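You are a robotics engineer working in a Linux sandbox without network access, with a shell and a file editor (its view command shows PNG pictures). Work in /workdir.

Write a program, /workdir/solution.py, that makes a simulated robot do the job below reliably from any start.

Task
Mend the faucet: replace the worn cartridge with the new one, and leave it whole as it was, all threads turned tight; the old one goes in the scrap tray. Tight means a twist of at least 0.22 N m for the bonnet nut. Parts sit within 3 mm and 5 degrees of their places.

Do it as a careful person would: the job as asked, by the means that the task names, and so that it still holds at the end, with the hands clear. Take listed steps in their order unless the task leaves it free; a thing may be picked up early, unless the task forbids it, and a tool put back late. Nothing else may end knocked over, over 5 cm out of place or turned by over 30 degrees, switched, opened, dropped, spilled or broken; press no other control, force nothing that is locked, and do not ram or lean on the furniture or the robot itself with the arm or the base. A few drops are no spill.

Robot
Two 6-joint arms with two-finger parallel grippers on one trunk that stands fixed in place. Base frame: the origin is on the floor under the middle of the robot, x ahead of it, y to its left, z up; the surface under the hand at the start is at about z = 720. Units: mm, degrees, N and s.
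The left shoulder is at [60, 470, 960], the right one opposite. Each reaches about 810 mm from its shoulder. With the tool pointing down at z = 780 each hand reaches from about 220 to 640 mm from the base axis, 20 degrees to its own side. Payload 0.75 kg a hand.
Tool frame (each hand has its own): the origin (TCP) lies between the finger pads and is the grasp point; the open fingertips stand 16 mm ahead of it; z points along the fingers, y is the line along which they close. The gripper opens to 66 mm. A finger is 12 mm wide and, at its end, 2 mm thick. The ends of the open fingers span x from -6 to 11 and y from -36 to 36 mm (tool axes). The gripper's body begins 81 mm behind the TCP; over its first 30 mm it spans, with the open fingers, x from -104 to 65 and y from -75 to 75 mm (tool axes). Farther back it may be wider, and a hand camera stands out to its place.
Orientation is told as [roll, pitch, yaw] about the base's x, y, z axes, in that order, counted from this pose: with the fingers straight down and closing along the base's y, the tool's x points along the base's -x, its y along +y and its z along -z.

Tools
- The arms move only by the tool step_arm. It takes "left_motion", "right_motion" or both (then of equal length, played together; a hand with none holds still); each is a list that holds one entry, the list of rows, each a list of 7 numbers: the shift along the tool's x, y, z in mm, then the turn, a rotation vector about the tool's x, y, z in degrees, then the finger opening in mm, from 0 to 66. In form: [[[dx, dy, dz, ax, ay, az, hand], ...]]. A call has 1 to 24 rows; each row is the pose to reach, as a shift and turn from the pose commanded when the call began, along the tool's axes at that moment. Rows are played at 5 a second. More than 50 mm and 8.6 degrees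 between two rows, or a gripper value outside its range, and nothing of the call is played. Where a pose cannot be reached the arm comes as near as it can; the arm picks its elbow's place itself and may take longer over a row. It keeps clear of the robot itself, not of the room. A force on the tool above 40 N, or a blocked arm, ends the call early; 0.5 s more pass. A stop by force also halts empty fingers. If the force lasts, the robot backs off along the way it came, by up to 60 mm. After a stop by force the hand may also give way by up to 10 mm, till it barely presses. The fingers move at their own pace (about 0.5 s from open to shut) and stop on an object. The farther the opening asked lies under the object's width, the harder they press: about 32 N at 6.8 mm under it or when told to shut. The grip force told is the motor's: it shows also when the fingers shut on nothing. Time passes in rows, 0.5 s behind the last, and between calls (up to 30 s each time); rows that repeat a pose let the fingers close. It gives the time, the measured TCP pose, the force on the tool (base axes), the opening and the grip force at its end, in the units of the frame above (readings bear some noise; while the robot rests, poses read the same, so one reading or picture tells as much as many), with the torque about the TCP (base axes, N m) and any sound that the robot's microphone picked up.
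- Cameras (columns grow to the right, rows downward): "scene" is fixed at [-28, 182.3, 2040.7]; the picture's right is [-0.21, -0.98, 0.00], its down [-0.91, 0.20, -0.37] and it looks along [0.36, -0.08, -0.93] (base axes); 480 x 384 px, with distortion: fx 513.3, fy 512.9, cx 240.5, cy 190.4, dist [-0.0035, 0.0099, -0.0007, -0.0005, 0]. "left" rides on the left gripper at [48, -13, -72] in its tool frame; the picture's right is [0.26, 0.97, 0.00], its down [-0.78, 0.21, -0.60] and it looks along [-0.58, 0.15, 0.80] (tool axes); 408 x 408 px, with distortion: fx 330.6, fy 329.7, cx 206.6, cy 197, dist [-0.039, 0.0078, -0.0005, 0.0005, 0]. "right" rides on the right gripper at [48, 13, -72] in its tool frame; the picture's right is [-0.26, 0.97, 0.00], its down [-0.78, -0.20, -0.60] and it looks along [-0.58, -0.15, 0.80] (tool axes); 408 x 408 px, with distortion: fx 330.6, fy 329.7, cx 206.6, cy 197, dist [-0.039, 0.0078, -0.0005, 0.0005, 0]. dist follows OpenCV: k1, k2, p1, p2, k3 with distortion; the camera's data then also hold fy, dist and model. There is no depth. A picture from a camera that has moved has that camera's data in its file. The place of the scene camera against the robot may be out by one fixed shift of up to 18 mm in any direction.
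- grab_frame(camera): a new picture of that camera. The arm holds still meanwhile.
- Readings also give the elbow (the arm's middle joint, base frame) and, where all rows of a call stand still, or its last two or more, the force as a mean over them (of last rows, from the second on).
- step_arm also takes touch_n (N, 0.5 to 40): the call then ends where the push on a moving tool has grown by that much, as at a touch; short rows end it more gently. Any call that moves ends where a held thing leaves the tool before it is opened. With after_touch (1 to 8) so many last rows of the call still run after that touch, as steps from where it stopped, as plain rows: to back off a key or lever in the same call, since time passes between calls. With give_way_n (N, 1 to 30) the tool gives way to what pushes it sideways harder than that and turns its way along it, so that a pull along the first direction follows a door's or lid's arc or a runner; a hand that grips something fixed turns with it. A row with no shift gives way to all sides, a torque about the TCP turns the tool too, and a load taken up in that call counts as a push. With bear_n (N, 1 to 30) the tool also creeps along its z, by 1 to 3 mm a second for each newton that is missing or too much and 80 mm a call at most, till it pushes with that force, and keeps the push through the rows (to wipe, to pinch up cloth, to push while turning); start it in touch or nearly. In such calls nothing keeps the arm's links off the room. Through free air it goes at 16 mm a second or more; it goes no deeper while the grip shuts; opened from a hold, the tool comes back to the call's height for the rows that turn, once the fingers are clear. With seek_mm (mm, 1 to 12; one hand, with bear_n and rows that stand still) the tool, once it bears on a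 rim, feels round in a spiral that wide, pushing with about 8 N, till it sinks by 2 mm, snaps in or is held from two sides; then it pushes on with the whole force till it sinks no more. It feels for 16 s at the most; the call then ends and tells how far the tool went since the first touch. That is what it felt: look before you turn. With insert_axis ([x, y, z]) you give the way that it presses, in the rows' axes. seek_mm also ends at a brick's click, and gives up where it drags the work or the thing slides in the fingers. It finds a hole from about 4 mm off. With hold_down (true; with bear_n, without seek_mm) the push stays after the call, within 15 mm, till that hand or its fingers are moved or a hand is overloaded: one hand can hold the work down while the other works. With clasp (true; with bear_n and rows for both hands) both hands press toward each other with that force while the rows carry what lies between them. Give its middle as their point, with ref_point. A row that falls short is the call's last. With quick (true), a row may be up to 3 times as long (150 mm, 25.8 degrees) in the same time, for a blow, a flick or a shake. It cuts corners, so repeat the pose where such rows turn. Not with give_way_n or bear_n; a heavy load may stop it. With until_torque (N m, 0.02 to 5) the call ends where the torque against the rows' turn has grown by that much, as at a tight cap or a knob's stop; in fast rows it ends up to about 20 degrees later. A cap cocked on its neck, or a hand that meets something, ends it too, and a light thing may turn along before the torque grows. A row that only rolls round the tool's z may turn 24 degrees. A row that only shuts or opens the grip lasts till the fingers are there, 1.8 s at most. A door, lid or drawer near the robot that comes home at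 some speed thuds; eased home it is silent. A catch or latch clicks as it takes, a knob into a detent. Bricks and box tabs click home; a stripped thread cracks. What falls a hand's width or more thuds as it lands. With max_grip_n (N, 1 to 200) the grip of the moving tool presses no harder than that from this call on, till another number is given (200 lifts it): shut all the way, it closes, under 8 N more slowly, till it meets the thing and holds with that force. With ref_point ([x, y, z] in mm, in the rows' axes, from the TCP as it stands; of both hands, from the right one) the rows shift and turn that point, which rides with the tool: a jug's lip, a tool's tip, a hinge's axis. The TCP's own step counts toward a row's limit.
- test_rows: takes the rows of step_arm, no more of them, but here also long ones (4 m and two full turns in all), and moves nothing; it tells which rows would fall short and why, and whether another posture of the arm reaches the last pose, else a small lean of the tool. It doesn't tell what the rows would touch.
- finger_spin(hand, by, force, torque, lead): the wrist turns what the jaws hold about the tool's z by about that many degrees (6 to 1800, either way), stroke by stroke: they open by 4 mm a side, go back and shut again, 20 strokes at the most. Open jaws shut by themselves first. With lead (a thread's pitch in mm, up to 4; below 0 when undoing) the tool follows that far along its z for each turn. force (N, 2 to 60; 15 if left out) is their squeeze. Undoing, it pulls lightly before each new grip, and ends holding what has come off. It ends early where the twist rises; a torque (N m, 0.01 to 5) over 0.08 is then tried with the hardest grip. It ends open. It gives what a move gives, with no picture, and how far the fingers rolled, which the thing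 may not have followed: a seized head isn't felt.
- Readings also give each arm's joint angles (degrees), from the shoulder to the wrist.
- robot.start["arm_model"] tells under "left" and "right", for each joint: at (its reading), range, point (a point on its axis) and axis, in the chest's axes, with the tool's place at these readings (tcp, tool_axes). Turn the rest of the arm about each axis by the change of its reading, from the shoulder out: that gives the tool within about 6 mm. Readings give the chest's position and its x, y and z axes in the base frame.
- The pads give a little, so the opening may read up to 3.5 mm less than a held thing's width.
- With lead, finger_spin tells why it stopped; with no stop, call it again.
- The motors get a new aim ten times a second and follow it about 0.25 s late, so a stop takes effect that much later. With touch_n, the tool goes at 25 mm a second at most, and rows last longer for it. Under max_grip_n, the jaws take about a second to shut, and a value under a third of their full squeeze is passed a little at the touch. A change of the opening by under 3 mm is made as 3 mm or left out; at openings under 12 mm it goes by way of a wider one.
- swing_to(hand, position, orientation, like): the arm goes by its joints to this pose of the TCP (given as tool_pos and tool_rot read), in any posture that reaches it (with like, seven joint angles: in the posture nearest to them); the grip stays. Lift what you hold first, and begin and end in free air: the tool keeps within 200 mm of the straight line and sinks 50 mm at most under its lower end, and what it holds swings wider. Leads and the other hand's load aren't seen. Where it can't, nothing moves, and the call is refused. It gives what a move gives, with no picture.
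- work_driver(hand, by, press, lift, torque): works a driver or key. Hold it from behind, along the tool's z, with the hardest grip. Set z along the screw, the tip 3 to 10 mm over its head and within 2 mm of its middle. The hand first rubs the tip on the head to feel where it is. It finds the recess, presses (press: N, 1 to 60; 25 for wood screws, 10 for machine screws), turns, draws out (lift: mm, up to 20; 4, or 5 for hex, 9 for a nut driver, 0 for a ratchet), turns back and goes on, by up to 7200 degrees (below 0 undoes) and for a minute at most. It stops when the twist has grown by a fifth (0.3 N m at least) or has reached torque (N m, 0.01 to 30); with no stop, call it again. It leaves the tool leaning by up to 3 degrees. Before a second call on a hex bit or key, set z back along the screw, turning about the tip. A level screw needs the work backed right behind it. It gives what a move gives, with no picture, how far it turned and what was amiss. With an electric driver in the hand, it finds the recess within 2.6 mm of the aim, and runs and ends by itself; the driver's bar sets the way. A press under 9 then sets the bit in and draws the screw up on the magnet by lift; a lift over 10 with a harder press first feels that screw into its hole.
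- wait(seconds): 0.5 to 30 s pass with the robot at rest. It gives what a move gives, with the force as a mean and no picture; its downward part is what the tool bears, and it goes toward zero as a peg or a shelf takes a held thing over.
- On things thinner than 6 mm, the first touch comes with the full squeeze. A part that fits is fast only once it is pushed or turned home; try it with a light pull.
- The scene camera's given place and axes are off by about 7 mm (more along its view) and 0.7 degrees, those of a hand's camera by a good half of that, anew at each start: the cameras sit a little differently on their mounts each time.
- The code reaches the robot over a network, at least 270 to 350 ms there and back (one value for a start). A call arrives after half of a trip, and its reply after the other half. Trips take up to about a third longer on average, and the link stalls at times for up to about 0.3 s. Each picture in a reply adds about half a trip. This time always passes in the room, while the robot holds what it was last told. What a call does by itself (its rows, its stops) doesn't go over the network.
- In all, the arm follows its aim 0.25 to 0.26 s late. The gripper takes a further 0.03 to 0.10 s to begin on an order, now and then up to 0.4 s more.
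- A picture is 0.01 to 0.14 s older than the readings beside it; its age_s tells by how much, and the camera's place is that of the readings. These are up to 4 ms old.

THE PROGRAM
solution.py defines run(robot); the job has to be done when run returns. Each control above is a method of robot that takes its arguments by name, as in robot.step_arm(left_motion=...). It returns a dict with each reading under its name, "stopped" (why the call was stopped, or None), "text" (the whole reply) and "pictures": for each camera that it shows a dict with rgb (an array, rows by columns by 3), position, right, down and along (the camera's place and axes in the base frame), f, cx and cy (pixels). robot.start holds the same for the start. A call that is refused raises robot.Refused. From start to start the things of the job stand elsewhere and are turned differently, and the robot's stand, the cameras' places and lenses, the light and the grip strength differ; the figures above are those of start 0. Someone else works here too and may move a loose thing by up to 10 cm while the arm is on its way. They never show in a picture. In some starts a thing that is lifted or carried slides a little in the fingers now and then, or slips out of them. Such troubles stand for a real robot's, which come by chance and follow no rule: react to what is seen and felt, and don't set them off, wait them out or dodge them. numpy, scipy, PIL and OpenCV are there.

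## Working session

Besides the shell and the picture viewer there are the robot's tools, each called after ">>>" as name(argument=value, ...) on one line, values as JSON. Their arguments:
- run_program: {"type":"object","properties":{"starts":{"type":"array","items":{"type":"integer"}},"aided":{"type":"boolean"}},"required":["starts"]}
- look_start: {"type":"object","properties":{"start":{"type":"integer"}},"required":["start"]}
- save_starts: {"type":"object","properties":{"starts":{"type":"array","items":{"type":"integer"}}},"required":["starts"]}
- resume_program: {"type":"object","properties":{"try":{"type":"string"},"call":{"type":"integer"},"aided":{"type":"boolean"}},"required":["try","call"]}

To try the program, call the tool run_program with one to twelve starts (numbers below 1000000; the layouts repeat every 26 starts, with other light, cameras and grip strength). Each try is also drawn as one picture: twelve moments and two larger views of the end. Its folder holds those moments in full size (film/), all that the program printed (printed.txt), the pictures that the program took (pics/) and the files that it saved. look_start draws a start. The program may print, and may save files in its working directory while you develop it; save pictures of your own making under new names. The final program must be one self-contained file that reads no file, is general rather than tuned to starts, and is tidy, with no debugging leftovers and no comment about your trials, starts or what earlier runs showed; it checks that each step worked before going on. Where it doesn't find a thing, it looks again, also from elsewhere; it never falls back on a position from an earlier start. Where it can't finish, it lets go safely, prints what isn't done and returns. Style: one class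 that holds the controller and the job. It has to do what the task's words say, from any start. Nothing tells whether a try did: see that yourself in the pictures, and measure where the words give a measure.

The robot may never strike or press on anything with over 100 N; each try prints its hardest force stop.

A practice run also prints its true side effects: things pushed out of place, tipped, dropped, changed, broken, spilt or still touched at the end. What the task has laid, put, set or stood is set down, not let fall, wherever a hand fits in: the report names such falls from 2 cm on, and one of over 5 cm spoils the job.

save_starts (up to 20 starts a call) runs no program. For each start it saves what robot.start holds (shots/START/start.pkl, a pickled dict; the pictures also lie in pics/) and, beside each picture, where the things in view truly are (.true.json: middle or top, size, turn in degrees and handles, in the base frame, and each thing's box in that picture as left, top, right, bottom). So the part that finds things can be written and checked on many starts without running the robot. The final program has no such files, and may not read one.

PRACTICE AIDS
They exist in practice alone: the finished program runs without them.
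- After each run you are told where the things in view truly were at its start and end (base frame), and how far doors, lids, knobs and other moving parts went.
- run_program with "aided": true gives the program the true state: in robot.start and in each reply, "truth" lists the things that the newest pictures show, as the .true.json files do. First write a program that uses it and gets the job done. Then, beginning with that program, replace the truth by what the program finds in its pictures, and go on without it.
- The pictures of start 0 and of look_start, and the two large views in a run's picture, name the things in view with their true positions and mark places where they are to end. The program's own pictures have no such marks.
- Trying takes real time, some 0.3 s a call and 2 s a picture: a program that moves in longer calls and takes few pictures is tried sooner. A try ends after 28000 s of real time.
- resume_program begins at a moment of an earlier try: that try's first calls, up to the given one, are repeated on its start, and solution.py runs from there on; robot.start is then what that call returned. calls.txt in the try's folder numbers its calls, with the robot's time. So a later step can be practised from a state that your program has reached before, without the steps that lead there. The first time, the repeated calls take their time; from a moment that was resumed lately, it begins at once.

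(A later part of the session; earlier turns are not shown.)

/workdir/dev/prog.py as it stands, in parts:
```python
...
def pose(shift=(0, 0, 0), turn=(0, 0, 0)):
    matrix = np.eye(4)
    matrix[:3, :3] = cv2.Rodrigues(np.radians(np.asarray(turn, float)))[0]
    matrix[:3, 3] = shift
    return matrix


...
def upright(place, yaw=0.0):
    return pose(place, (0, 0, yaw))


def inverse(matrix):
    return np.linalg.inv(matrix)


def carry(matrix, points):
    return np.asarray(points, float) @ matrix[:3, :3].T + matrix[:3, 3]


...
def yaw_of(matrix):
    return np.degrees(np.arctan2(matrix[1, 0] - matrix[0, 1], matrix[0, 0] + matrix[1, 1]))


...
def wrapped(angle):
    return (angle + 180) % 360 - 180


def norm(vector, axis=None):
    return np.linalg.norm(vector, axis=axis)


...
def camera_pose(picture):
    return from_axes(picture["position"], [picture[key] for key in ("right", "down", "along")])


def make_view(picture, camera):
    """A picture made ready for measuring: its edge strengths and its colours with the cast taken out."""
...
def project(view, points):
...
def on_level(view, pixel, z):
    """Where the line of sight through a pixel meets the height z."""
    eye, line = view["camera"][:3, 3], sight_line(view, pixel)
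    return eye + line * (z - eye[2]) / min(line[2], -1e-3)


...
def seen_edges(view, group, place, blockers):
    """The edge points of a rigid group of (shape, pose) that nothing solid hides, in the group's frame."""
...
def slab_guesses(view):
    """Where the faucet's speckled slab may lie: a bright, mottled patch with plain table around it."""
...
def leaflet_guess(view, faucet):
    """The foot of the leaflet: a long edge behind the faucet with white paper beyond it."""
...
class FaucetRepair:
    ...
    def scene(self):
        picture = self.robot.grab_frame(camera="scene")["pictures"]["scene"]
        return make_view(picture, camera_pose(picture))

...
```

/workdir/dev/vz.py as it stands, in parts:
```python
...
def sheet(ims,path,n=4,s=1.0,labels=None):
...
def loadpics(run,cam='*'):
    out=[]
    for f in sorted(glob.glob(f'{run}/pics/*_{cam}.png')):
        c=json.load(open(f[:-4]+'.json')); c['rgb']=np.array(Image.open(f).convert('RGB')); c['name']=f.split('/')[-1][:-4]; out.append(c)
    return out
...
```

>>> run_program(starts=[4,5,6,7,8,9,10,11,12,13,14], aided=true)

```text
start 4: the program ran to its end; ended at 71 s after 25 calls; force stops 0; side effects: none; picture: runs/019_start4/film.png
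truly, at the start (base frame, mm): new cartridge middle [295.0, 37.0, 758.0], turned 145.0 degrees; trim dome middle [420.0, 50.0, 856.0], turned -90.0 degrees; faucet lever middle [389.0, 50.0, 892.0], turned -90.0 degrees; scrap tray top [410.0, -240.0, 724.0], turned -90.0 degrees; scrap tray middle [410.0, -240.0, 734.0], turned -90.0 degrees
truly, at the end (base frame, mm): new cartridge middle [295.0, 37.0, 758.0], turned 145.0 degrees; trim dome middle [420.0, 50.0, 856.0], turned -90.0 degrees; faucet lever middle [389.0, 50.0, 892.0], turned -90.0 degrees; scrap tray top [410.0, -240.0, 724.0], turned -90.0 degrees; scrap tray middle [410.0, -240.0, 734.0], turned -90.0 degrees
5
3

start 5: the program ran to its end; ended at 73 s after 25 calls; force stops 0; side effects: none; picture: runs/019_start5/film.png
truly, at the start (base frame, mm): new cartridge middle [395.0, -177.0, 758.0], turned 148.0 degrees; trim dome middle [420.0, -50.0, 856.0], turned -90.0 degrees; faucet lever middle [389.0, -50.0, 892.0], turned -90.0 degrees; scrap tray top [410.0, -340.0, 724.0], turned -90.0 degrees; scrap tray middle [410.0, -340.0, 734.0], turned -90.0 degrees
truly, at the end (base frame, mm): new cartridge middle [395.0, -177.0, 758.0], turned 148.0 degrees; trim dome middle [420.0, -50.0, 856.0], turned -90.0 degrees; faucet lever middle [389.0, -50.0, 892.0], turned -90.0 degrees; scrap tray top [410.0, -340.0, 724.0], turned -90.0 degrees; scrap tray middle [410.0, -340.0, 734.0], turned -90.0 degrees; faucet leaflet middle [783.0, -64.0, 853.0], turned -81.0 degrees
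5
3

start 6: the program ran to its end; ended at 70 s after 25 calls; force stops 0; side effects: none; picture: runs/019_start6/film.png
truly, at the start (base frame, mm): new cartridge middle [462.0, -9.0, 758.0], turned -175.0 degrees; trim dome middle [403.0, 120.0, 856.0], turned -45.0 degrees; faucet lever middle [381.0, 98.0, 892.0], turned -45.0 degrees; scrap tray top [502.0, -139.0, 724.0], turned -136.0 degrees; scrap tray middle [502.0, -139.0, 734.0], turned -136.0 degrees; faucet leaflet middle [563.0, 420.0, 853.0], turned -47.0 degrees
truly, at the end (base frame, mm): new cartridge middle [462.0, -9.0, 758.0], turned -175.0 degrees; trim dome middle [403.0, 120.0, 856.0], turned -45.0 degrees; faucet lever middle [381.0, 98.0, 892.0], turned -45.0 degrees; scrap tray top [502.0, -139.0, 724.0], turned -136.0 degrees; scrap tray middle [502.0, -139.0, 734.0], turned -136.0 degrees; faucet leaflet middle [563.0, 420.0, 853.0], turned -47.0 degrees
5
3

start 7: the program ran to its end; ended at 73 s after 25 calls; force stops 0; side effects: none; picture: runs/019_start7/film.png
truly, at the start (base frame, mm): new cartridge middle [459.0, -122.0, 758.0], turned -148.0 degrees; trim dome middle [420.0, 50.0, 856.0], turned -90.0 degrees; faucet lever middle [389.0, 50.0, 892.0], turned -90.0 degrees; scrap tray top [410.0, -240.0, 724.0], turned -90.0 degrees; scrap tray middle [410.0, -240.0, 734.0], turned -90.0 degrees
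truly, at the end (base frame, mm): new cartridge middle [459.0, -122.0, 758.0], turned -148.0 degrees; trim dome middle [420.0, 50.0, 856.0], turned -90.0 degrees; faucet lever middle [389.0, 50.0, 892.0], turned -90.0 degrees; scrap tray middle [410.0, -240.0, 734.0], turned -90.0 degrees; faucet leaflet middle [724.0, 104.0, 853.0], turned -101.0 degrees
5
3

start 8: the program ran to its end; ended at 71 s after 25 calls; force stops 0; side effects: none; picture: runs/019_start8/film.png
truly, at the start (base frame, mm): new cartridge middle [348.0, -219.0, 758.0], turned -145.0 degrees; trim dome middle [420.0, 50.0, 856.0], turned -90.0 degrees; faucet lever middle [389.0, 50.0, 892.0], turned -90.0 degrees; scrap tray top [428.0, -105.0, 724.0], turned 160.0 degrees; scrap tray middle [428.0, -105.0, 734.0], turned 160.0 degrees
truly, at the end (base frame, mm): new cartridge middle [348.0, -219.0, 758.0], turned -145.0 degrees; trim dome middle [420.0, 50.0, 856.0], turned -90.0 degrees; faucet lever middle [389.0, 50.0, 892.0], turned -90.0 degrees; scrap tray top [428.0, -105.0, 724.0], turned 160.0 degrees; scrap tray middle [428.0, -105.0, 734.0], turned 160.0 degrees; faucet leaflet middle [747.0, -18.0, 853.0], turned -72.0 degrees
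5
3

start 9: the program ran to its end; ended at 72 s after 25 calls; force stops 0; side effects: none; picture: runs/019_start9/film.png
truly, at the start (base frame, mm): new cartridge middle [329.0, -97.0, 758.0], turned -73.0 degrees; trim dome middle [420.0, 50.0, 856.0], turned -90.0 degrees; faucet lever middle [389.0, 50.0, 892.0], turned -90.0 degrees; scrap tray top [468.0, -92.0, 724.0], turned 178.0 degrees; scrap tray middle [468.0, -92.0, 734.0], turned 178.0 degrees
truly, at the end (base frame, mm): new cartridge middle [329.0, -97.0, 758.0], turned -73.0 degrees; trim dome middle [420.0, 50.0, 856.0], turned -90.0 degrees; faucet lever middle [389.0, 50.0, 892.0], turned -90.0 degrees; scrap tray top [468.0, -92.0, 724.0], turned 178.0 degrees; scrap tray middle [468.0, -92.0, 734.0], turned 178.0 degrees; faucet leaflet middle [770.0, 78.0, 853.0], turned -85.0 degrees
5
3

start 10: the program ran to its end; ended at 69 s after 25 calls; force stops 0; side effects: none; picture: runs/019_start10/film.png
truly, at the start (base frame, mm): new cartridge middle [454.0, 21.0, 758.0], turned -160.0 degrees; trim dome middle [403.0, 120.0, 856.0], turned -45.0 degrees; faucet lever middle [381.0, 98.0, 892.0], turned -45.0 degrees; scrap tray top [601.0, -92.0, 724.0], turned -45.0 degrees; faucet leaflet middle [587.0, 395.0, 853.0], turned -28.0 degrees; scrap tray middle [601.0, -92.0, 734.0], turned -45.0 degrees
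truly, at the end (base frame, mm): new cartridge middle [454.0, 21.0, 758.0], turned -160.0 degrees; trim dome middle [403.0, 120.0, 856.0], turned -45.0 degrees; faucet lever middle [381.0, 98.0, 892.0], turned -45.0 degrees; scrap tray top [601.0, -92.0, 724.0], turned -45.0 degrees; scrap tray middle [601.0, -92.0, 734.0], turned -45.0 degrees; faucet leaflet middle [587.0, 395.0, 853.0], turned -28.0 degrees
5
3

start 11: the program ran to its end; ended at 69 s after 25 calls; force stops 0; side effects: none; picture: runs/019_start11/film.png
truly, at the start (base frame, mm): new cartridge middle [264.0, 71.0, 758.0], turned -70.0 degrees; trim dome middle [403.0, 120.0, 856.0], turned -45.0 degrees; faucet lever middle [381.0, 98.0, 892.0], turned -45.0 degrees; scrap tray top [601.0, -92.0, 724.0], turned -45.0 degrees; scrap tray middle [601.0, -92.0, 734.0], turned -45.0 degrees; faucet leaflet middle [637.0, 337.0, 853.0], turned -41.0 degrees
truly, at the end (base frame, mm): new cartridge middle [264.0, 71.0, 758.0], turned -70.0 degrees; trim dome middle [403.0, 120.0, 856.0], turned -45.0 degrees; faucet lever middle [381.0, 98.0, 892.0], turned -45.0 degrees; scrap tray top [601.0, -92.0, 724.0], turned -45.0 degrees; scrap tray middle [601.0, -92.0, 734.0], turned -45.0 degrees; faucet leaflet middle [637.0, 337.0, 853.0], turned -41.0 degrees
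5
3

start 12: the program ran to its end; ended at 73 s after 25 calls; force stops 0; side effects: none; picture: runs/019_start12/film.png
truly, at the start (base frame, mm): new cartridge middle [330.0, 126.0, 758.0], turned -162.0 degrees; trim dome middle [470.0, 100.0, 856.0], turned -90.0 degrees; faucet lever middle [439.0, 100.0, 892.0], turned -90.0 degrees; scrap tray top [454.0, -89.0, 724.0], turned 155.0 degrees; scrap tray middle [454.0, -89.0, 734.0], turned 155.0 degrees
truly, at the end (base frame, mm): new cartridge middle [330.0, 126.0, 758.0], turned -162.0 degrees; trim dome middle [470.0, 100.0, 856.0], turned -90.0 degrees; faucet lever middle [439.0, 100.0, 892.0], turned -90.0 degrees; scrap tray top [454.0, -89.0, 724.0], turned 155.0 degrees; scrap tray middle [454.0, -89.0, 734.0], turned 155.0 degrees; faucet leaflet middle [781.0, 202.0, 853.0], turned -88.0 degrees
5
3

start 13: the program ran to its end; ended at 72 s after 26 calls; force stops 0; side effects: none; picture: runs/019_start13/film.png
truly, at the start (base frame, mm): new cartridge middle [281.0, 122.0, 758.0], turned 164.0 degrees; trim dome middle [403.0, 191.0, 856.0], turned -45.0 degrees; faucet lever middle [381.0, 169.0, 892.0], turned -45.0 degrees; scrap tray top [514.0, -64.0, 724.0], turned 16.0 degrees; scrap tray middle [514.0, -64.0, 734.0], turned 16.0 degrees; faucet leaflet middle [656.0, 348.0, 853.0], turned -25.0 degrees
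truly, at the end (base frame, mm): new cartridge middle [281.0, 122.0, 758.0], turned 164.0 degrees; trim dome middle [403.0, 191.0, 856.0], turned -45.0 degrees; faucet lever middle [381.0, 169.0, 892.0], turned -45.0 degrees; scrap tray top [514.0, -64.0, 724.0], turned 16.0 degrees; scrap tray middle [514.0, -64.0, 734.0], turned 16.0 degrees; faucet leaflet middle [656.0, 348.0, 853.0], turned -25.0 degrees
5
3

start 14: the program ran to its end; ended at 71 s after 25 calls; force stops 0; side effects: none; picture: runs/019_start14/film.png
truly, at the start (base frame, mm): new cartridge middle [352.0, -69.0, 758.0], turned -129.0 degrees; trim dome middle [520.0, 150.0, 856.0], turned -90.0 degrees; faucet lever middle [489.0, 150.0, 892.0], turned -90.0 degrees; scrap tray top [510.0, -140.0, 724.0], turned -90.0 degrees; scrap tray middle [510.0, -140.0, 734.0], turned -90.0 degrees
truly, at the end (base frame, mm): new cartridge middle [352.0, -69.0, 758.0], turned -129.0 degrees; trim dome middle [520.0, 150.0, 856.0], turned -90.0 degrees; faucet lever middle [489.0, 150.0, 892.0], turned -90.0 degrees; scrap tray top [510.0, -140.0, 724.0], turned -90.0 degrees; scrap tray middle [510.0, -140.0, 734.0], turned -90.0 degrees; faucet leaflet middle [843.0, 161.0, 853.0], turned -106.0 degrees
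5
3
```

>>> run_program(starts=[15,16,17,18,19,20,21,22,23,24,25], aided=true)

```text
start 15: the program ran to its end; ended at 73 s after 26 calls; force stops 0; side effects: none; picture: runs/020_start15/film.png
truly, at the start (base frame, mm): new cartridge middle [428.0, 8.0, 758.0], turned -117.0 degrees; trim dome middle [474.0, 191.0, 856.0], turned -45.0 degrees; faucet lever middle [452.0, 169.0, 892.0], turned -45.0 degrees; scrap tray top [576.0, -49.0, 724.0], turned 38.0 degrees; scrap tray middle [576.0, -49.0, 734.0], turned 38.0 degrees; faucet leaflet middle [700.0, 358.0, 853.0], turned -31.0 degrees
truly, at the end (base frame, mm): new cartridge middle [428.0, 8.0, 758.0], turned -117.0 degrees; trim dome middle [474.0, 191.0, 856.0], turned -45.0 degrees; faucet lever middle [452.0, 169.0, 892.0], turned -45.0 degrees; scrap tray top [576.0, -49.0, 724.0], turned 38.0 degrees; scrap tray middle [576.0, -49.0, 734.0], turned 38.0 degrees; faucet leaflet middle [700.0, 358.0, 853.0], turned -31.0 degrees
5
3

start 16: the program ran to its end; ended at 70 s after 25 calls; force stops 0; side effects: none; picture: runs/020_start16/film.png
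truly, at the start (base frame, mm): new cartridge middle [578.0, 89.0, 758.0], turned -58.0 degrees; trim dome middle [403.0, 120.0, 856.0], turned -45.0 degrees; faucet lever middle [381.0, 98.0, 892.0], turned -45.0 degrees; scrap tray top [601.0, -92.0, 724.0], turned -45.0 degrees; faucet leaflet middle [641.0, 292.0, 853.0], turned -31.0 degrees
truly, at the end (base frame, mm): new cartridge middle [578.0, 89.0, 758.0], turned -58.0 degrees; trim dome middle [403.0, 120.0, 856.0], turned -45.0 degrees; faucet lever middle [381.0, 98.0, 892.0], turned -45.0 degrees; scrap tray top [601.0, -92.0, 724.0], turned -45.0 degrees; faucet leaflet middle [641.0, 292.0, 853.0], turned -31.0 degrees; scrap tray middle [601.0, -92.0, 734.0], turned -45.0 degrees
5
3

start 17: the program ran to its end; ended at 71 s after 24 calls; force stops 0; side effects: none; picture: runs/020_start17/film.png
truly, at the start (base frame, mm): new cartridge middle [529.0, -51.0, 758.0], turned -147.0 degrees; trim dome middle [420.0, 50.0, 856.0], turned -90.0 degrees; faucet lever middle [389.0, 50.0, 892.0], turned -90.0 degrees; scrap tray top [313.0, -153.0, 724.0], turned -17.0 degrees; scrap tray middle [313.0, -153.0, 734.0], turned -17.0 degrees
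truly, at the end (base frame, mm): new cartridge middle [529.0, -51.0, 758.0], turned -147.0 degrees; trim dome middle [420.0, 50.0, 856.0], turned -90.0 degrees; faucet lever middle [389.0, 50.0, 892.0], turned -90.0 degrees; scrap tray top [313.0, -153.0, 724.0], turned -17.0 degrees; scrap tray middle [313.0, -153.0, 734.0], turned -17.0 degrees; faucet leaflet middle [723.0, 67.0, 853.0], turned -87.0 degrees
5
3

start 18: the program ran to its end; ended at 71 s after 25 calls; force stops 0; side effects: none; picture: runs/020_start18/film.png
truly, at the start (base frame, mm): new cartridge middle [417.0, -48.0, 758.0], turned -73.0 degrees; trim dome middle [403.0, 120.0, 856.0], turned -45.0 degrees; faucet lever middle [381.0, 98.0, 892.0], turned -45.0 degrees; scrap tray top [601.0, -92.0, 724.0], turned -45.0 degrees; scrap tray middle [601.0, -92.0, 734.0], turned -45.0 degrees
truly, at the end (base frame, mm): new cartridge middle [417.0, -48.0, 758.0], turned -73.0 degrees; trim dome middle [403.0, 120.0, 856.0], turned -45.0 degrees; faucet lever middle [381.0, 98.0, 892.0], turned -45.0 degrees; scrap tray top [601.0, -92.0, 724.0], turned -45.0 degrees; faucet leaflet middle [671.0, 234.0, 853.0], turned -63.0 degrees; scrap tray middle [601.0, -92.0, 734.0], turned -45.0 degrees
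5
3

start 19: the program ran to its end; ended at 68 s after 25 calls; force stops 0; side effects: none; picture: runs/020_start19/film.png
truly, at the start (base frame, mm): new cartridge middle [307.0, -8.0, 758.0], turned 52.0 degrees; trim dome middle [403.0, 120.0, 856.0], turned -45.0 degrees; faucet lever middle [381.0, 98.0, 892.0], turned -45.0 degrees; scrap tray top [480.0, -78.0, 724.0], turned -140.0 degrees; scrap tray middle [480.0, -78.0, 734.0], turned -140.0 degrees; faucet leaflet middle [606.0, 391.0, 853.0], turned -49.0 degrees
truly, at the end (base frame, mm): new cartridge middle [307.0, -8.0, 758.0], turned 52.0 degrees; trim dome middle [403.0, 120.0, 856.0], turned -45.0 degrees; faucet lever middle [381.0, 98.0, 892.0], turned -45.0 degrees; scrap tray top [480.0, -78.0, 724.0], turned -140.0 degrees; scrap tray middle [480.0, -78.0, 734.0], turned -140.0 degrees; faucet leaflet middle [606.0, 391.0, 853.0], turned -49.0 degrees
5
3

start 20: the program ran to its end; ended at 70 s after 25 calls; force stops 0; side effects: none; picture: runs/020_start20/film.png
truly, at the start (base frame, mm): new cartridge middle [350.0, 32.0, 758.0], turned 79.0 degrees; trim dome middle [403.0, 120.0, 856.0], turned -45.0 degrees; faucet lever middle [381.0, 98.0, 892.0], turned -45.0 degrees; scrap tray top [601.0, -92.0, 724.0], turned -45.0 degrees; faucet leaflet middle [664.0, 250.0, 853.0], turned -51.0 degrees
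truly, at the end (base frame, mm): new cartridge middle [350.0, 32.0, 758.0], turned 79.0 degrees; trim dome middle [403.0, 120.0, 856.0], turned -45.0 degrees; faucet lever middle [381.0, 98.0, 892.0], turned -45.0 degrees; scrap tray top [601.0, -92.0, 724.0], turned -45.0 degrees; faucet leaflet middle [664.0, 250.0, 853.0], turned -51.0 degrees; scrap tray middle [601.0, -92.0, 734.0], turned -45.0 degrees
5
3

start 21: the program ran to its end; ended at 71 s after 25 calls; force stops 0; side effects: none; picture: runs/020_start21/film.png
truly, at the start (base frame, mm): new cartridge middle [348.0, -58.0, 758.0], turned -48.0 degrees; trim dome middle [520.0, 150.0, 856.0], turned -90.0 degrees; faucet lever middle [489.0, 150.0, 892.0], turned -90.0 degrees; scrap tray top [491.0, -31.0, 724.0], turned -174.0 degrees; scrap tray middle [491.0, -31.0, 734.0], turned -174.0 degrees
truly, at the end (base frame, mm): new cartridge middle [348.0, -58.0, 758.0], turned -48.0 degrees; trim dome middle [520.0, 150.0, 856.0], turned -90.0 degrees; faucet lever middle [489.0, 150.0, 892.0], turned -90.0 degrees; scrap tray top [491.0, -31.0, 724.0], turned -174.0 degrees; scrap tray middle [491.0, -31.0, 734.0], turned -174.0 degrees; faucet leaflet middle [829.0, 62.0, 853.0], turned -91.0 degrees
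5
3

start 22: the program ran to its end; ended at 71 s after 25 calls; force stops 0; side effects: none; picture: runs/020_start22/film.png
truly, at the start (base frame, mm): new cartridge middle [547.0, 65.0, 758.0], turned -45.0 degrees; trim dome middle [420.0, 50.0, 856.0], turned -90.0 degrees; faucet lever middle [389.0, 50.0, 892.0], turned -90.0 degrees; scrap tray top [304.0, -133.0, 724.0], turned -63.0 degrees; scrap tray middle [304.0, -133.0, 734.0], turned -63.0 degrees
truly, at the end (base frame, mm): new cartridge middle [547.0, 65.0, 758.0], turned -45.0 degrees; trim dome middle [420.0, 50.0, 856.0], turned -90.0 degrees; faucet lever middle [389.0, 50.0, 892.0], turned -90.0 degrees; scrap tray top [304.0, -133.0, 724.0], turned -63.0 degrees; scrap tray middle [304.0, -133.0, 734.0], turned -63.0 degrees; faucet leaflet middle [763.0, -52.0, 853.0], turned -80.0 degrees
5
3

start 23: the program ran to its end; ended at 71 s after 25 calls; force stops 0; side effects: none; picture: runs/020_start23/film.png
truly, at the start (base frame, mm): new cartridge middle [454.0, -36.0, 758.0], turned 39.0 degrees; trim dome middle [474.0, 120.0, 856.0], turned -45.0 degrees; faucet lever middle [452.0, 98.0, 892.0], turned -45.0 degrees; scrap tray top [573.0, -115.0, 724.0], turned 62.0 degrees; scrap tray middle [573.0, -115.0, 734.0], turned 62.0 degrees
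truly, at the end (base frame, mm): new cartridge middle [454.0, -36.0, 758.0], turned 39.0 degrees; trim dome middle [474.0, 120.0, 856.0], turned -45.0 degrees; faucet lever middle [452.0, 98.0, 892.0], turned -45.0 degrees; scrap tray top [573.0, -115.0, 724.0], turned 62.0 degrees; scrap tray middle [573.0, -115.0, 734.0], turned 62.0 degrees
5
3

start 24: the program ran to its end; ended at 71 s after 25 calls; force stops 0; side effects: none; picture: runs/020_start24/film.png
truly, at the start (base frame, mm): new cartridge middle [503.0, 22.0, 758.0], turned 110.0 degrees; trim dome middle [403.0, 120.0, 856.0], turned -45.0 degrees; faucet lever middle [381.0, 98.0, 892.0], turned -45.0 degrees; scrap tray top [601.0, -92.0, 724.0], turned -45.0 degrees; faucet leaflet middle [609.0, 323.0, 853.0], turned -65.0 degrees; scrap tray middle [601.0, -92.0, 734.0], turned -45.0 degrees
truly, at the end (base frame, mm): new cartridge middle [503.0, 22.0, 758.0], turned 110.0 degrees; trim dome middle [403.0, 120.0, 856.0], turned -45.0 degrees; faucet lever middle [381.0, 98.0, 892.0], turned -45.0 degrees; scrap tray top [601.0, -92.0, 724.0], turned -45.0 degrees; faucet leaflet middle [609.0, 323.0, 853.0], turned -65.0 degrees; scrap tray middle [601.0, -92.0, 734.0], turned -45.0 degrees
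5
3

start 25: the program ran to its end; ended at 71 s after 25 calls; force stops 0; side effects: none; picture: runs/020_start25/film.png
truly, at the start (base frame, mm): new cartridge middle [413.0, 52.0, 758.0], turned 25.0 degrees; trim dome middle [520.0, 150.0, 856.0], turned -90.0 degrees; faucet lever middle [489.0, 150.0, 892.0], turned -90.0 degrees; scrap tray top [510.0, -140.0, 724.0], turned -90.0 degrees; scrap tray middle [510.0, -140.0, 734.0], turned -90.0 degrees
truly, at the end (base frame, mm): new cartridge middle [413.0, 52.0, 758.0], turned 25.0 degrees; trim dome middle [520.0, 150.0, 856.0], turned -90.0 degrees; faucet lever middle [489.0, 150.0, 892.0], turned -90.0 degrees; scrap tray top [510.0, -140.0, 724.0], turned -90.0 degrees; scrap tray middle [510.0, -140.0, 734.0], turned -90.0 degrees; faucet leaflet middle [860.0, 180.0, 853.0], turned -74.0 degrees
5
3
```

```bash
cd /workdir; cat > dev/ds.py <<'E'
import sys; sys.path[:0]=['/workdir/dev']
from prog import *; import pickle,glob,time
from vz import sheet,loadpics
np.set_printoptions(precision=2,suppress=True,linewidth=220,floatmode='fixed',sign=' ')
def data(s):
    run=glob.glob(f'/workdir/runs/0{18 if s<4 else 19 if s<15 else 20}_start{s}')[0]
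    st,views,truth,arms,places=pickle.load(open(run+'/log.pkl','rb'))
    c=[c for c in loadpics(run,'scene') if not c['name'].startswith('000')][0]
    t=truth['lever']; yaw=t['yaw']-90; F=np.array(t['centre'][:2])-30.5*np.array([np.cos(np.radians(yaw)),np.sin(np.radians(yaw))])
    return SimpleNamespace(st=st,views=views,truth=truth,arms=arms,places=places,scene=c,faucet=upright((*F,720),yaw))
def overlay(im,view,group,place,col=(0,255,0),s=1):
    p,_=seen_edges(view,group,place,()); 
    for u in project(view,carry(place,p)): cv2.circle(im,tuple(np.int32(((u+.5)*s-.5)*16)),8,col,-1,cv2.LINE_AA,4)
E
python - <<'E'
import sys; sys.path[:0]=['/workdir/dev']
from ds import *
sheet([data(s).scene['rgb'] for s in range(25)],'/workdir/v/t.png',5,.8,list(range(25)))
E
```

```text
(no output)
```

View /workdir/v/t.png

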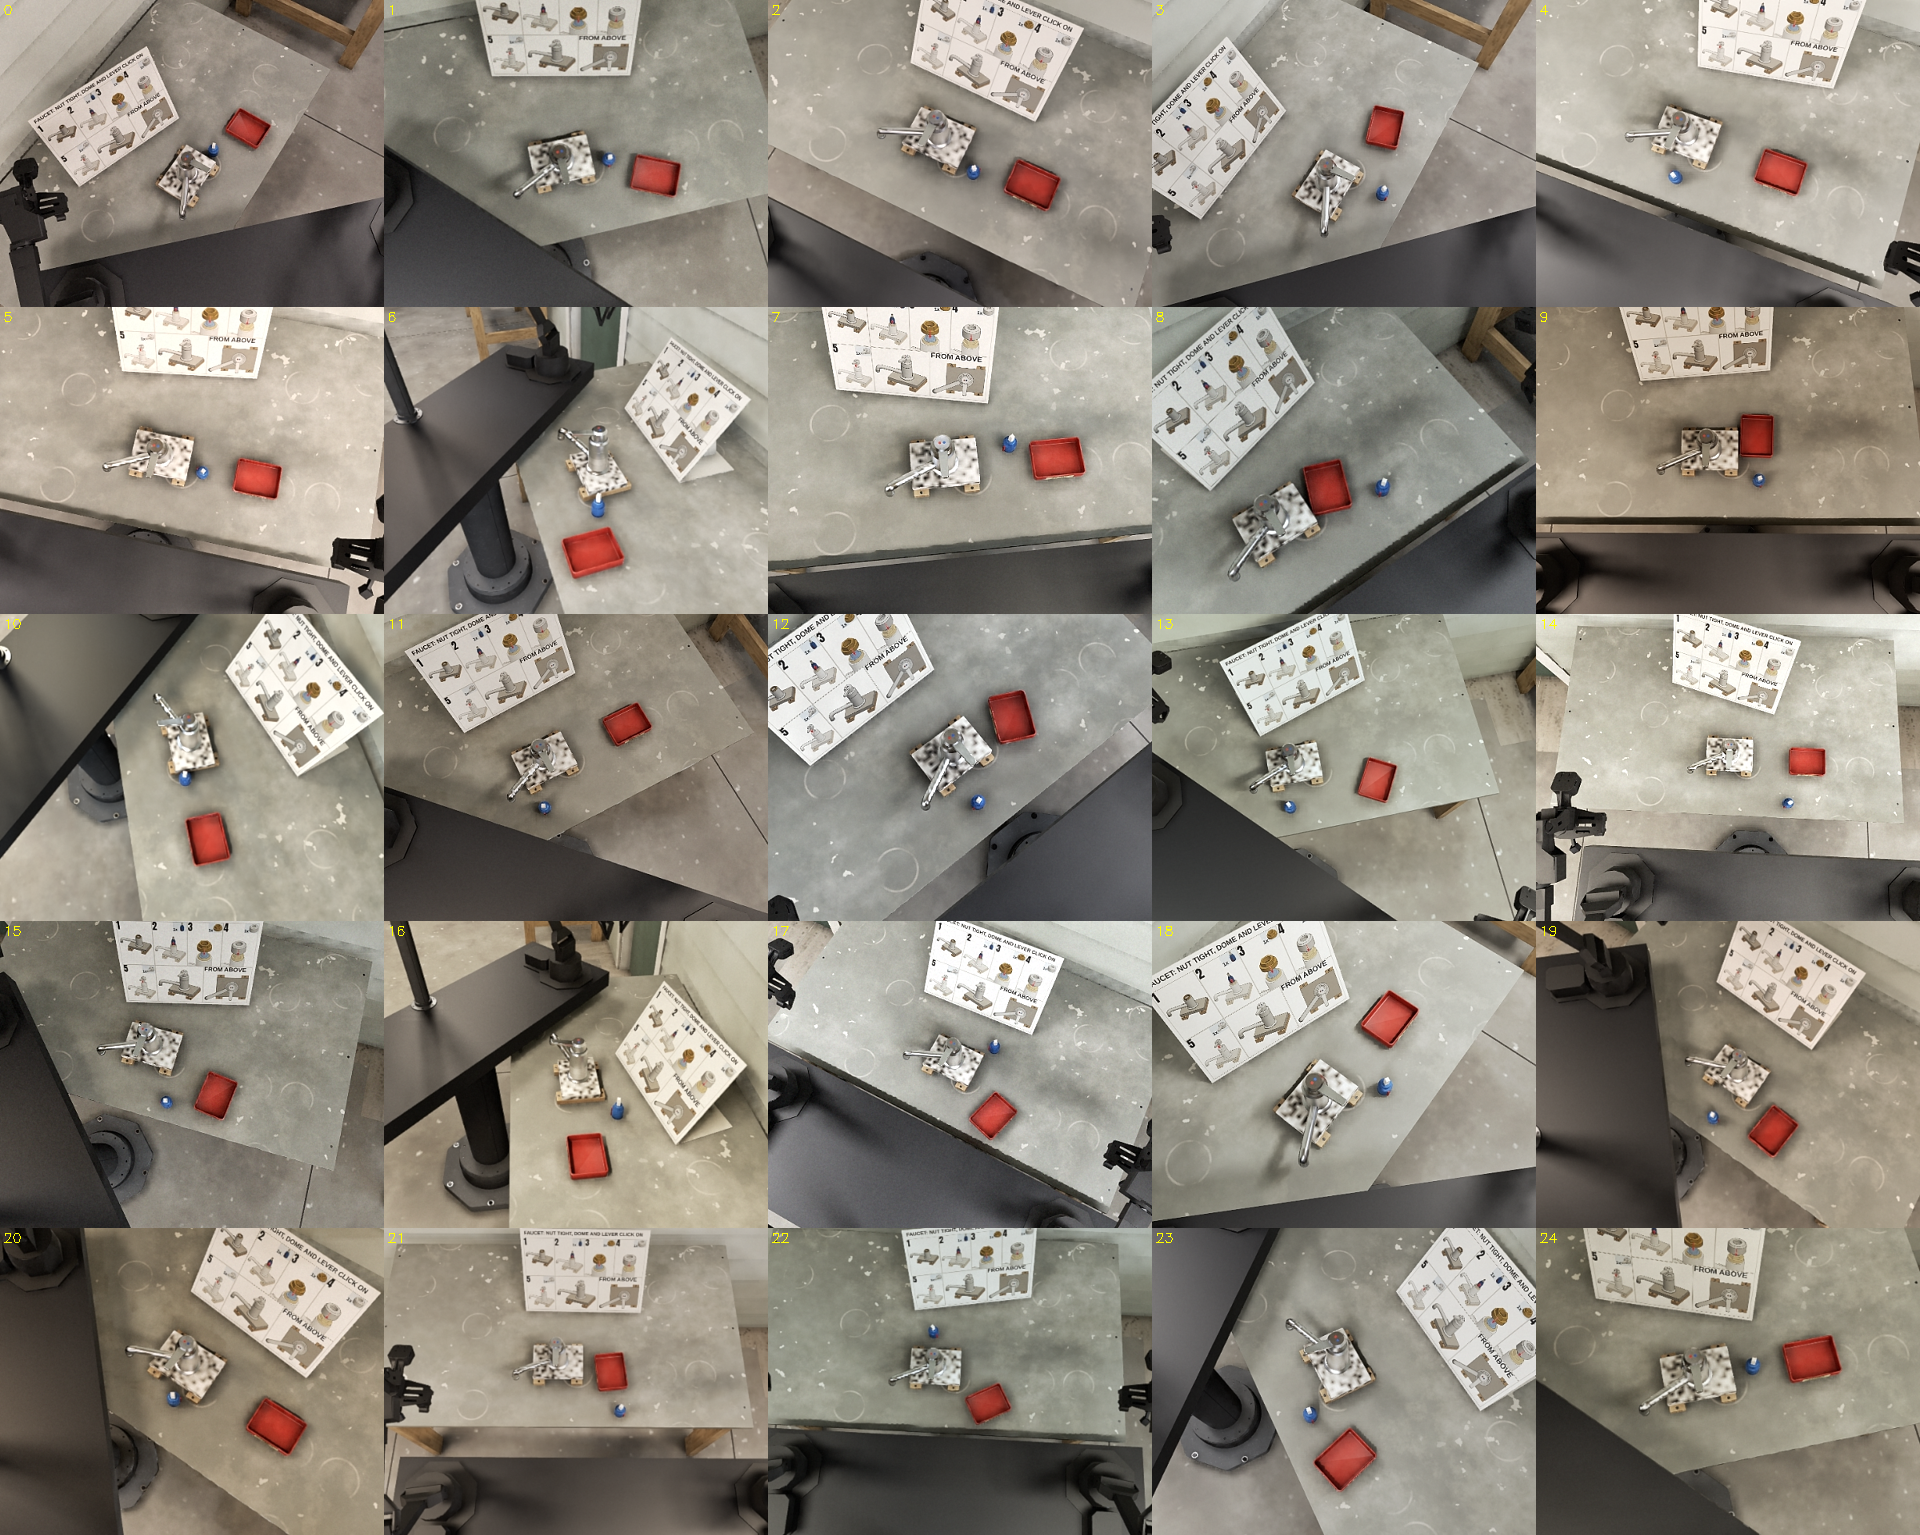

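```bash
cd /workdir; python - <<'E'
import sys; sys.path[:0]=['/workdir/dev']
from ds import *
ims=[]
for s in range(26):
    d=data(s); v=make_view(d.scene,camera_pose(d.scene)); F=d.faucet
    G=slab_guesses(v); L=leaflet_guess(v,F); t=d.truth.get('leaflet')
    print(s,[(round(a,3),int(norm(p[:2,3]-F[:2,3]))) for a,p in G],int(wrapped(2*(yaw_of(G[0][1])-yaw_of(F)))/2),'leaf %.2f'%L[0],t and (carry(inverse(L[1]),t['centre'])[:2],int(wrapped(yaw_of(L[1])-t['yaw']-90))),v['camera'][:3,3],int(v['focus'][0]))
# plate edge
for s,px in ((9,[(240,283),(60,283),(420,283)]),(6,[(258,87),(0,338),(0,358)]),(10,[(245,0),(0,280),(0,300)]),(22,[(240,258)])):
    d=data(s); v=make_view(d.scene,camera_pose(d.scene))
    print(s,[[on_level(v,np.array(p,float),z)[:2] for z in (860,890,912)] for p in px])
E
```

```text
0 [(0.129, 476), (0.096, 52), (0.057, 71)] -39 leaf 0.60 (array([ 106.73, -145.25]), -3) [ -28.00  182.30 2040.70] 513
1 [(0.094, 74), (0.048, 374), (0.048, 539)] 87 leaf 0.60 (array([-44.71, -74.18]), 52) [  284.70    21.50  1762.20] 451
2 [(0.067, 66), (0.061, 54), (0.046, 410)] -84 leaf 0.61 (array([ -92.48, -240.04]), -2) [ 244.00  -29.00 1715.50] 454
3 [(0.094, 49), (0.055, 469), (0.052, 586)] -3 leaf 0.43 (array([ 236.25, -184.43]), 4) [   88.60   165.10  1768.40] 455
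4 [(0.079, 601), (0.076, 405), (0.062, 58)] 84 leaf 0.46 (array([125.18, -62.06]), -50) [ 199.30 -159.90 1770.00] 452
5 [(0.076, 439), (0.068, 46), (0.064, 269)] 84 leaf 0.49 (array([154.12, -63.88]), -49) [ 282.60 -171.50 1727.80] 421
6 [(0.074, 410), (0.053, 56), (0.053, 545)] -63 leaf 0.43 (array([-20.06, 109.87]), 20) [ 668.70 -573.80 1468.90] 428
7 [(0.085, 58), (0.06, 492), (0.052, 247)] -84 leaf 0.44 (array([ 180.59, -185.81]), 9) [  123.80    39.00  1737.90] 513
8 [(0.141, 576), (0.105, 273), (0.105, 470)] 0 leaf 0.74 (array([  -4.25, -105.39]), -58) [  123.50    40.30  1701.90] 495
9 [(0.097, 601), (0.092, 500), (0.089, 58)] 84 leaf 0.44 (array([ 87.31, -11.19]), 1) [ 184.50   -7.50 1722.60] 412
10 [(0.082, 41), (0.066, 517), (0.058, 396)] 3 leaf 0.46 (array([ 84.67, -22.81]), -1) [ 628.20 -199.40 1690.20] 420
11 [(0.092, 57), (0.052, 707), (0.05, 520)] -87 leaf 0.58 (array([ 96.43,   0.35]), 0) [ 179.10  -62.50 1740.40] 408
12 [(0.095, 58), (0.056, 285), (0.049, 244)] -90 leaf 0.90 (array([  67.23,  224.12]), 36) [  263.70   255.30  1773.10] 502
13 [(0.077, 81), (0.044, 369), (0.044, 540)] 87 leaf 0.45 (array([  30.13, -282.21]), -42) [ 156.60 -146.00 2054.80] 513
14 [(0.076, 39), (0.054, 377), (0.044, 269)] -90 leaf 0.37 (array([77.61, -5.83]), 0) [  279.90   137.20  1819.20] 370
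15 [(0.068, 58), (0.056, 332), (0.054, 63)] -87 leaf 0.59 (array([92.61, -2.69]), 0) [ 450.60 -134.20 1730.20] 386
16 [(0.085, 473), (0.07, 13), (0.058, 400)] 63 leaf 0.42 (array([ 228.40, -203.32]), -48) [ 984.10 -622.80 1687.80] 513
17 [(0.144, 652), (0.079, 435), (0.079, 576)] 6 leaf 0.52 (array([ 128.08, -175.31]), -41) [   6.60 -187.30 2042.60] 513
18 [(0.095, 57), (0.053, 523), (0.053, 531)] 87 leaf 0.51 (array([ 100.63, -146.23]), -2) [  151.40    90.20  1691.40] 503
19 [(0.065, 72), (0.062, 53), (0.05, 314)] -57 leaf 0.65 (array([ 99.87, -19.24]), 0) [ 304.80 -228.30 1761.70] 414
20 [(0.072, 57), (0.061, 479), (0.054, 312)] 87 leaf 0.60 (array([99.64, -0.90]), 0) [ 355.40 -208.40 1708.90] 462
21 [(0.079, 62), (0.05, 737), (0.04, 349)] -84 leaf 0.34 (array([ 79.44, -11.23]), -1) [ -38.40   94.10 2040.60] 513
22 [(0.078, 605), (0.075, 58), (0.072, 569)] 84 leaf 0.50 (array([81.33, -3.35]), -2) [  58.50  -50.30 2099.00] 513
23 [(0.072, 39), (0.064, 611), (0.064, 309)] 3 leaf 0.49 (array([  99.83, -255.07]), 1) [ 607.00 -248.40 1716.00] 477
24 [(0.089, 65), (0.045, 222), (0.04, 277)] -81 leaf 0.66 (array([-171.87, -193.72]), 48) [ 210.80  -85.50 1720.60] 513
25 [(0.077, 537), (0.073, 479), (0.067, 50)] -18 leaf 0.46 (array([  43.34, -216.44]), -32) [  381.30     5.40  1752.70] 399
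9 [[array([177.33,  -6.57]), array([177.58,  -6.61]), array([177.76,  -6.63])], [array([ 173.28,  360.63]), array([ 173.67,  347.82]), array([ 173.96,  338.44])], [array([ 181.12, -374.25]), array([ 181.23, -361.49]), array([ 181.32, -352.14])]]
6 [[array([ 218.10,  460.35]), array([ 240.30,  409.40]), array([ 256.58,  372.04])], [array([ 188.52, -433.01]), array([ 212.18, -439.95]), array([ 229.53, -445.04])], [array([ 214.65, -455.85]), array([ 237.02, -461.66]), array([ 253.42, -465.92])]]
10 [[array([ 210.93,  461.76]), array([ 226.01,  437.86]), array([ 237.06,  420.34])], [array([ 181.98, -370.72]), array([ 198.10, -364.53]), array([ 209.93, -359.99])], [array([ 208.47, -398.53]), array([ 223.64, -391.34]), array([ 234.76, -386.06])]]
22 [[array([193.10, -42.35]), array([189.84, -42.54]), array([187.45, -42.68])]]
```

```bash
cd /workdir; cat > /tmp/a.py <<'E'
import sys; sys.path[:0]=['/workdir/dev']
from ds import *
ims=[]
for s in (6,16,10,0,17,19):
    d=data(s); v=make_view(d.scene,camera_pose(d.scene)); t=d.truth['leaflet']
    P=upright((*t['centre'][:2],720),t['yaw']+90)@pose((-96,0,0))
    im=cv2.resize(d.scene['rgb'],None,fx=1.3,fy=1.3,interpolation=cv2.INTER_CUBIC)
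    for top,col in((134,(0,255,0)),(100,(255,0,255))):
        cv2.polylines(im,[np.int32(1.3*project(v,carry(P,[[top,210,265],[0,210,0],[0,-210,0],[top,-210,265]])))],True,col)
    for x,z,col in((180,860,(0,255,255)),(180,830,(255,255,0))):
        cv2.polylines(im,[np.int32(1.3*project(v,np.array([[x,y,z] for y in range(-560,561,40)],float)))],False,col)
    ims.append(im)
sheet(ims,'/workdir/v/t.png',3)
E
python /tmp/a.py
```

```text
(no output)
```

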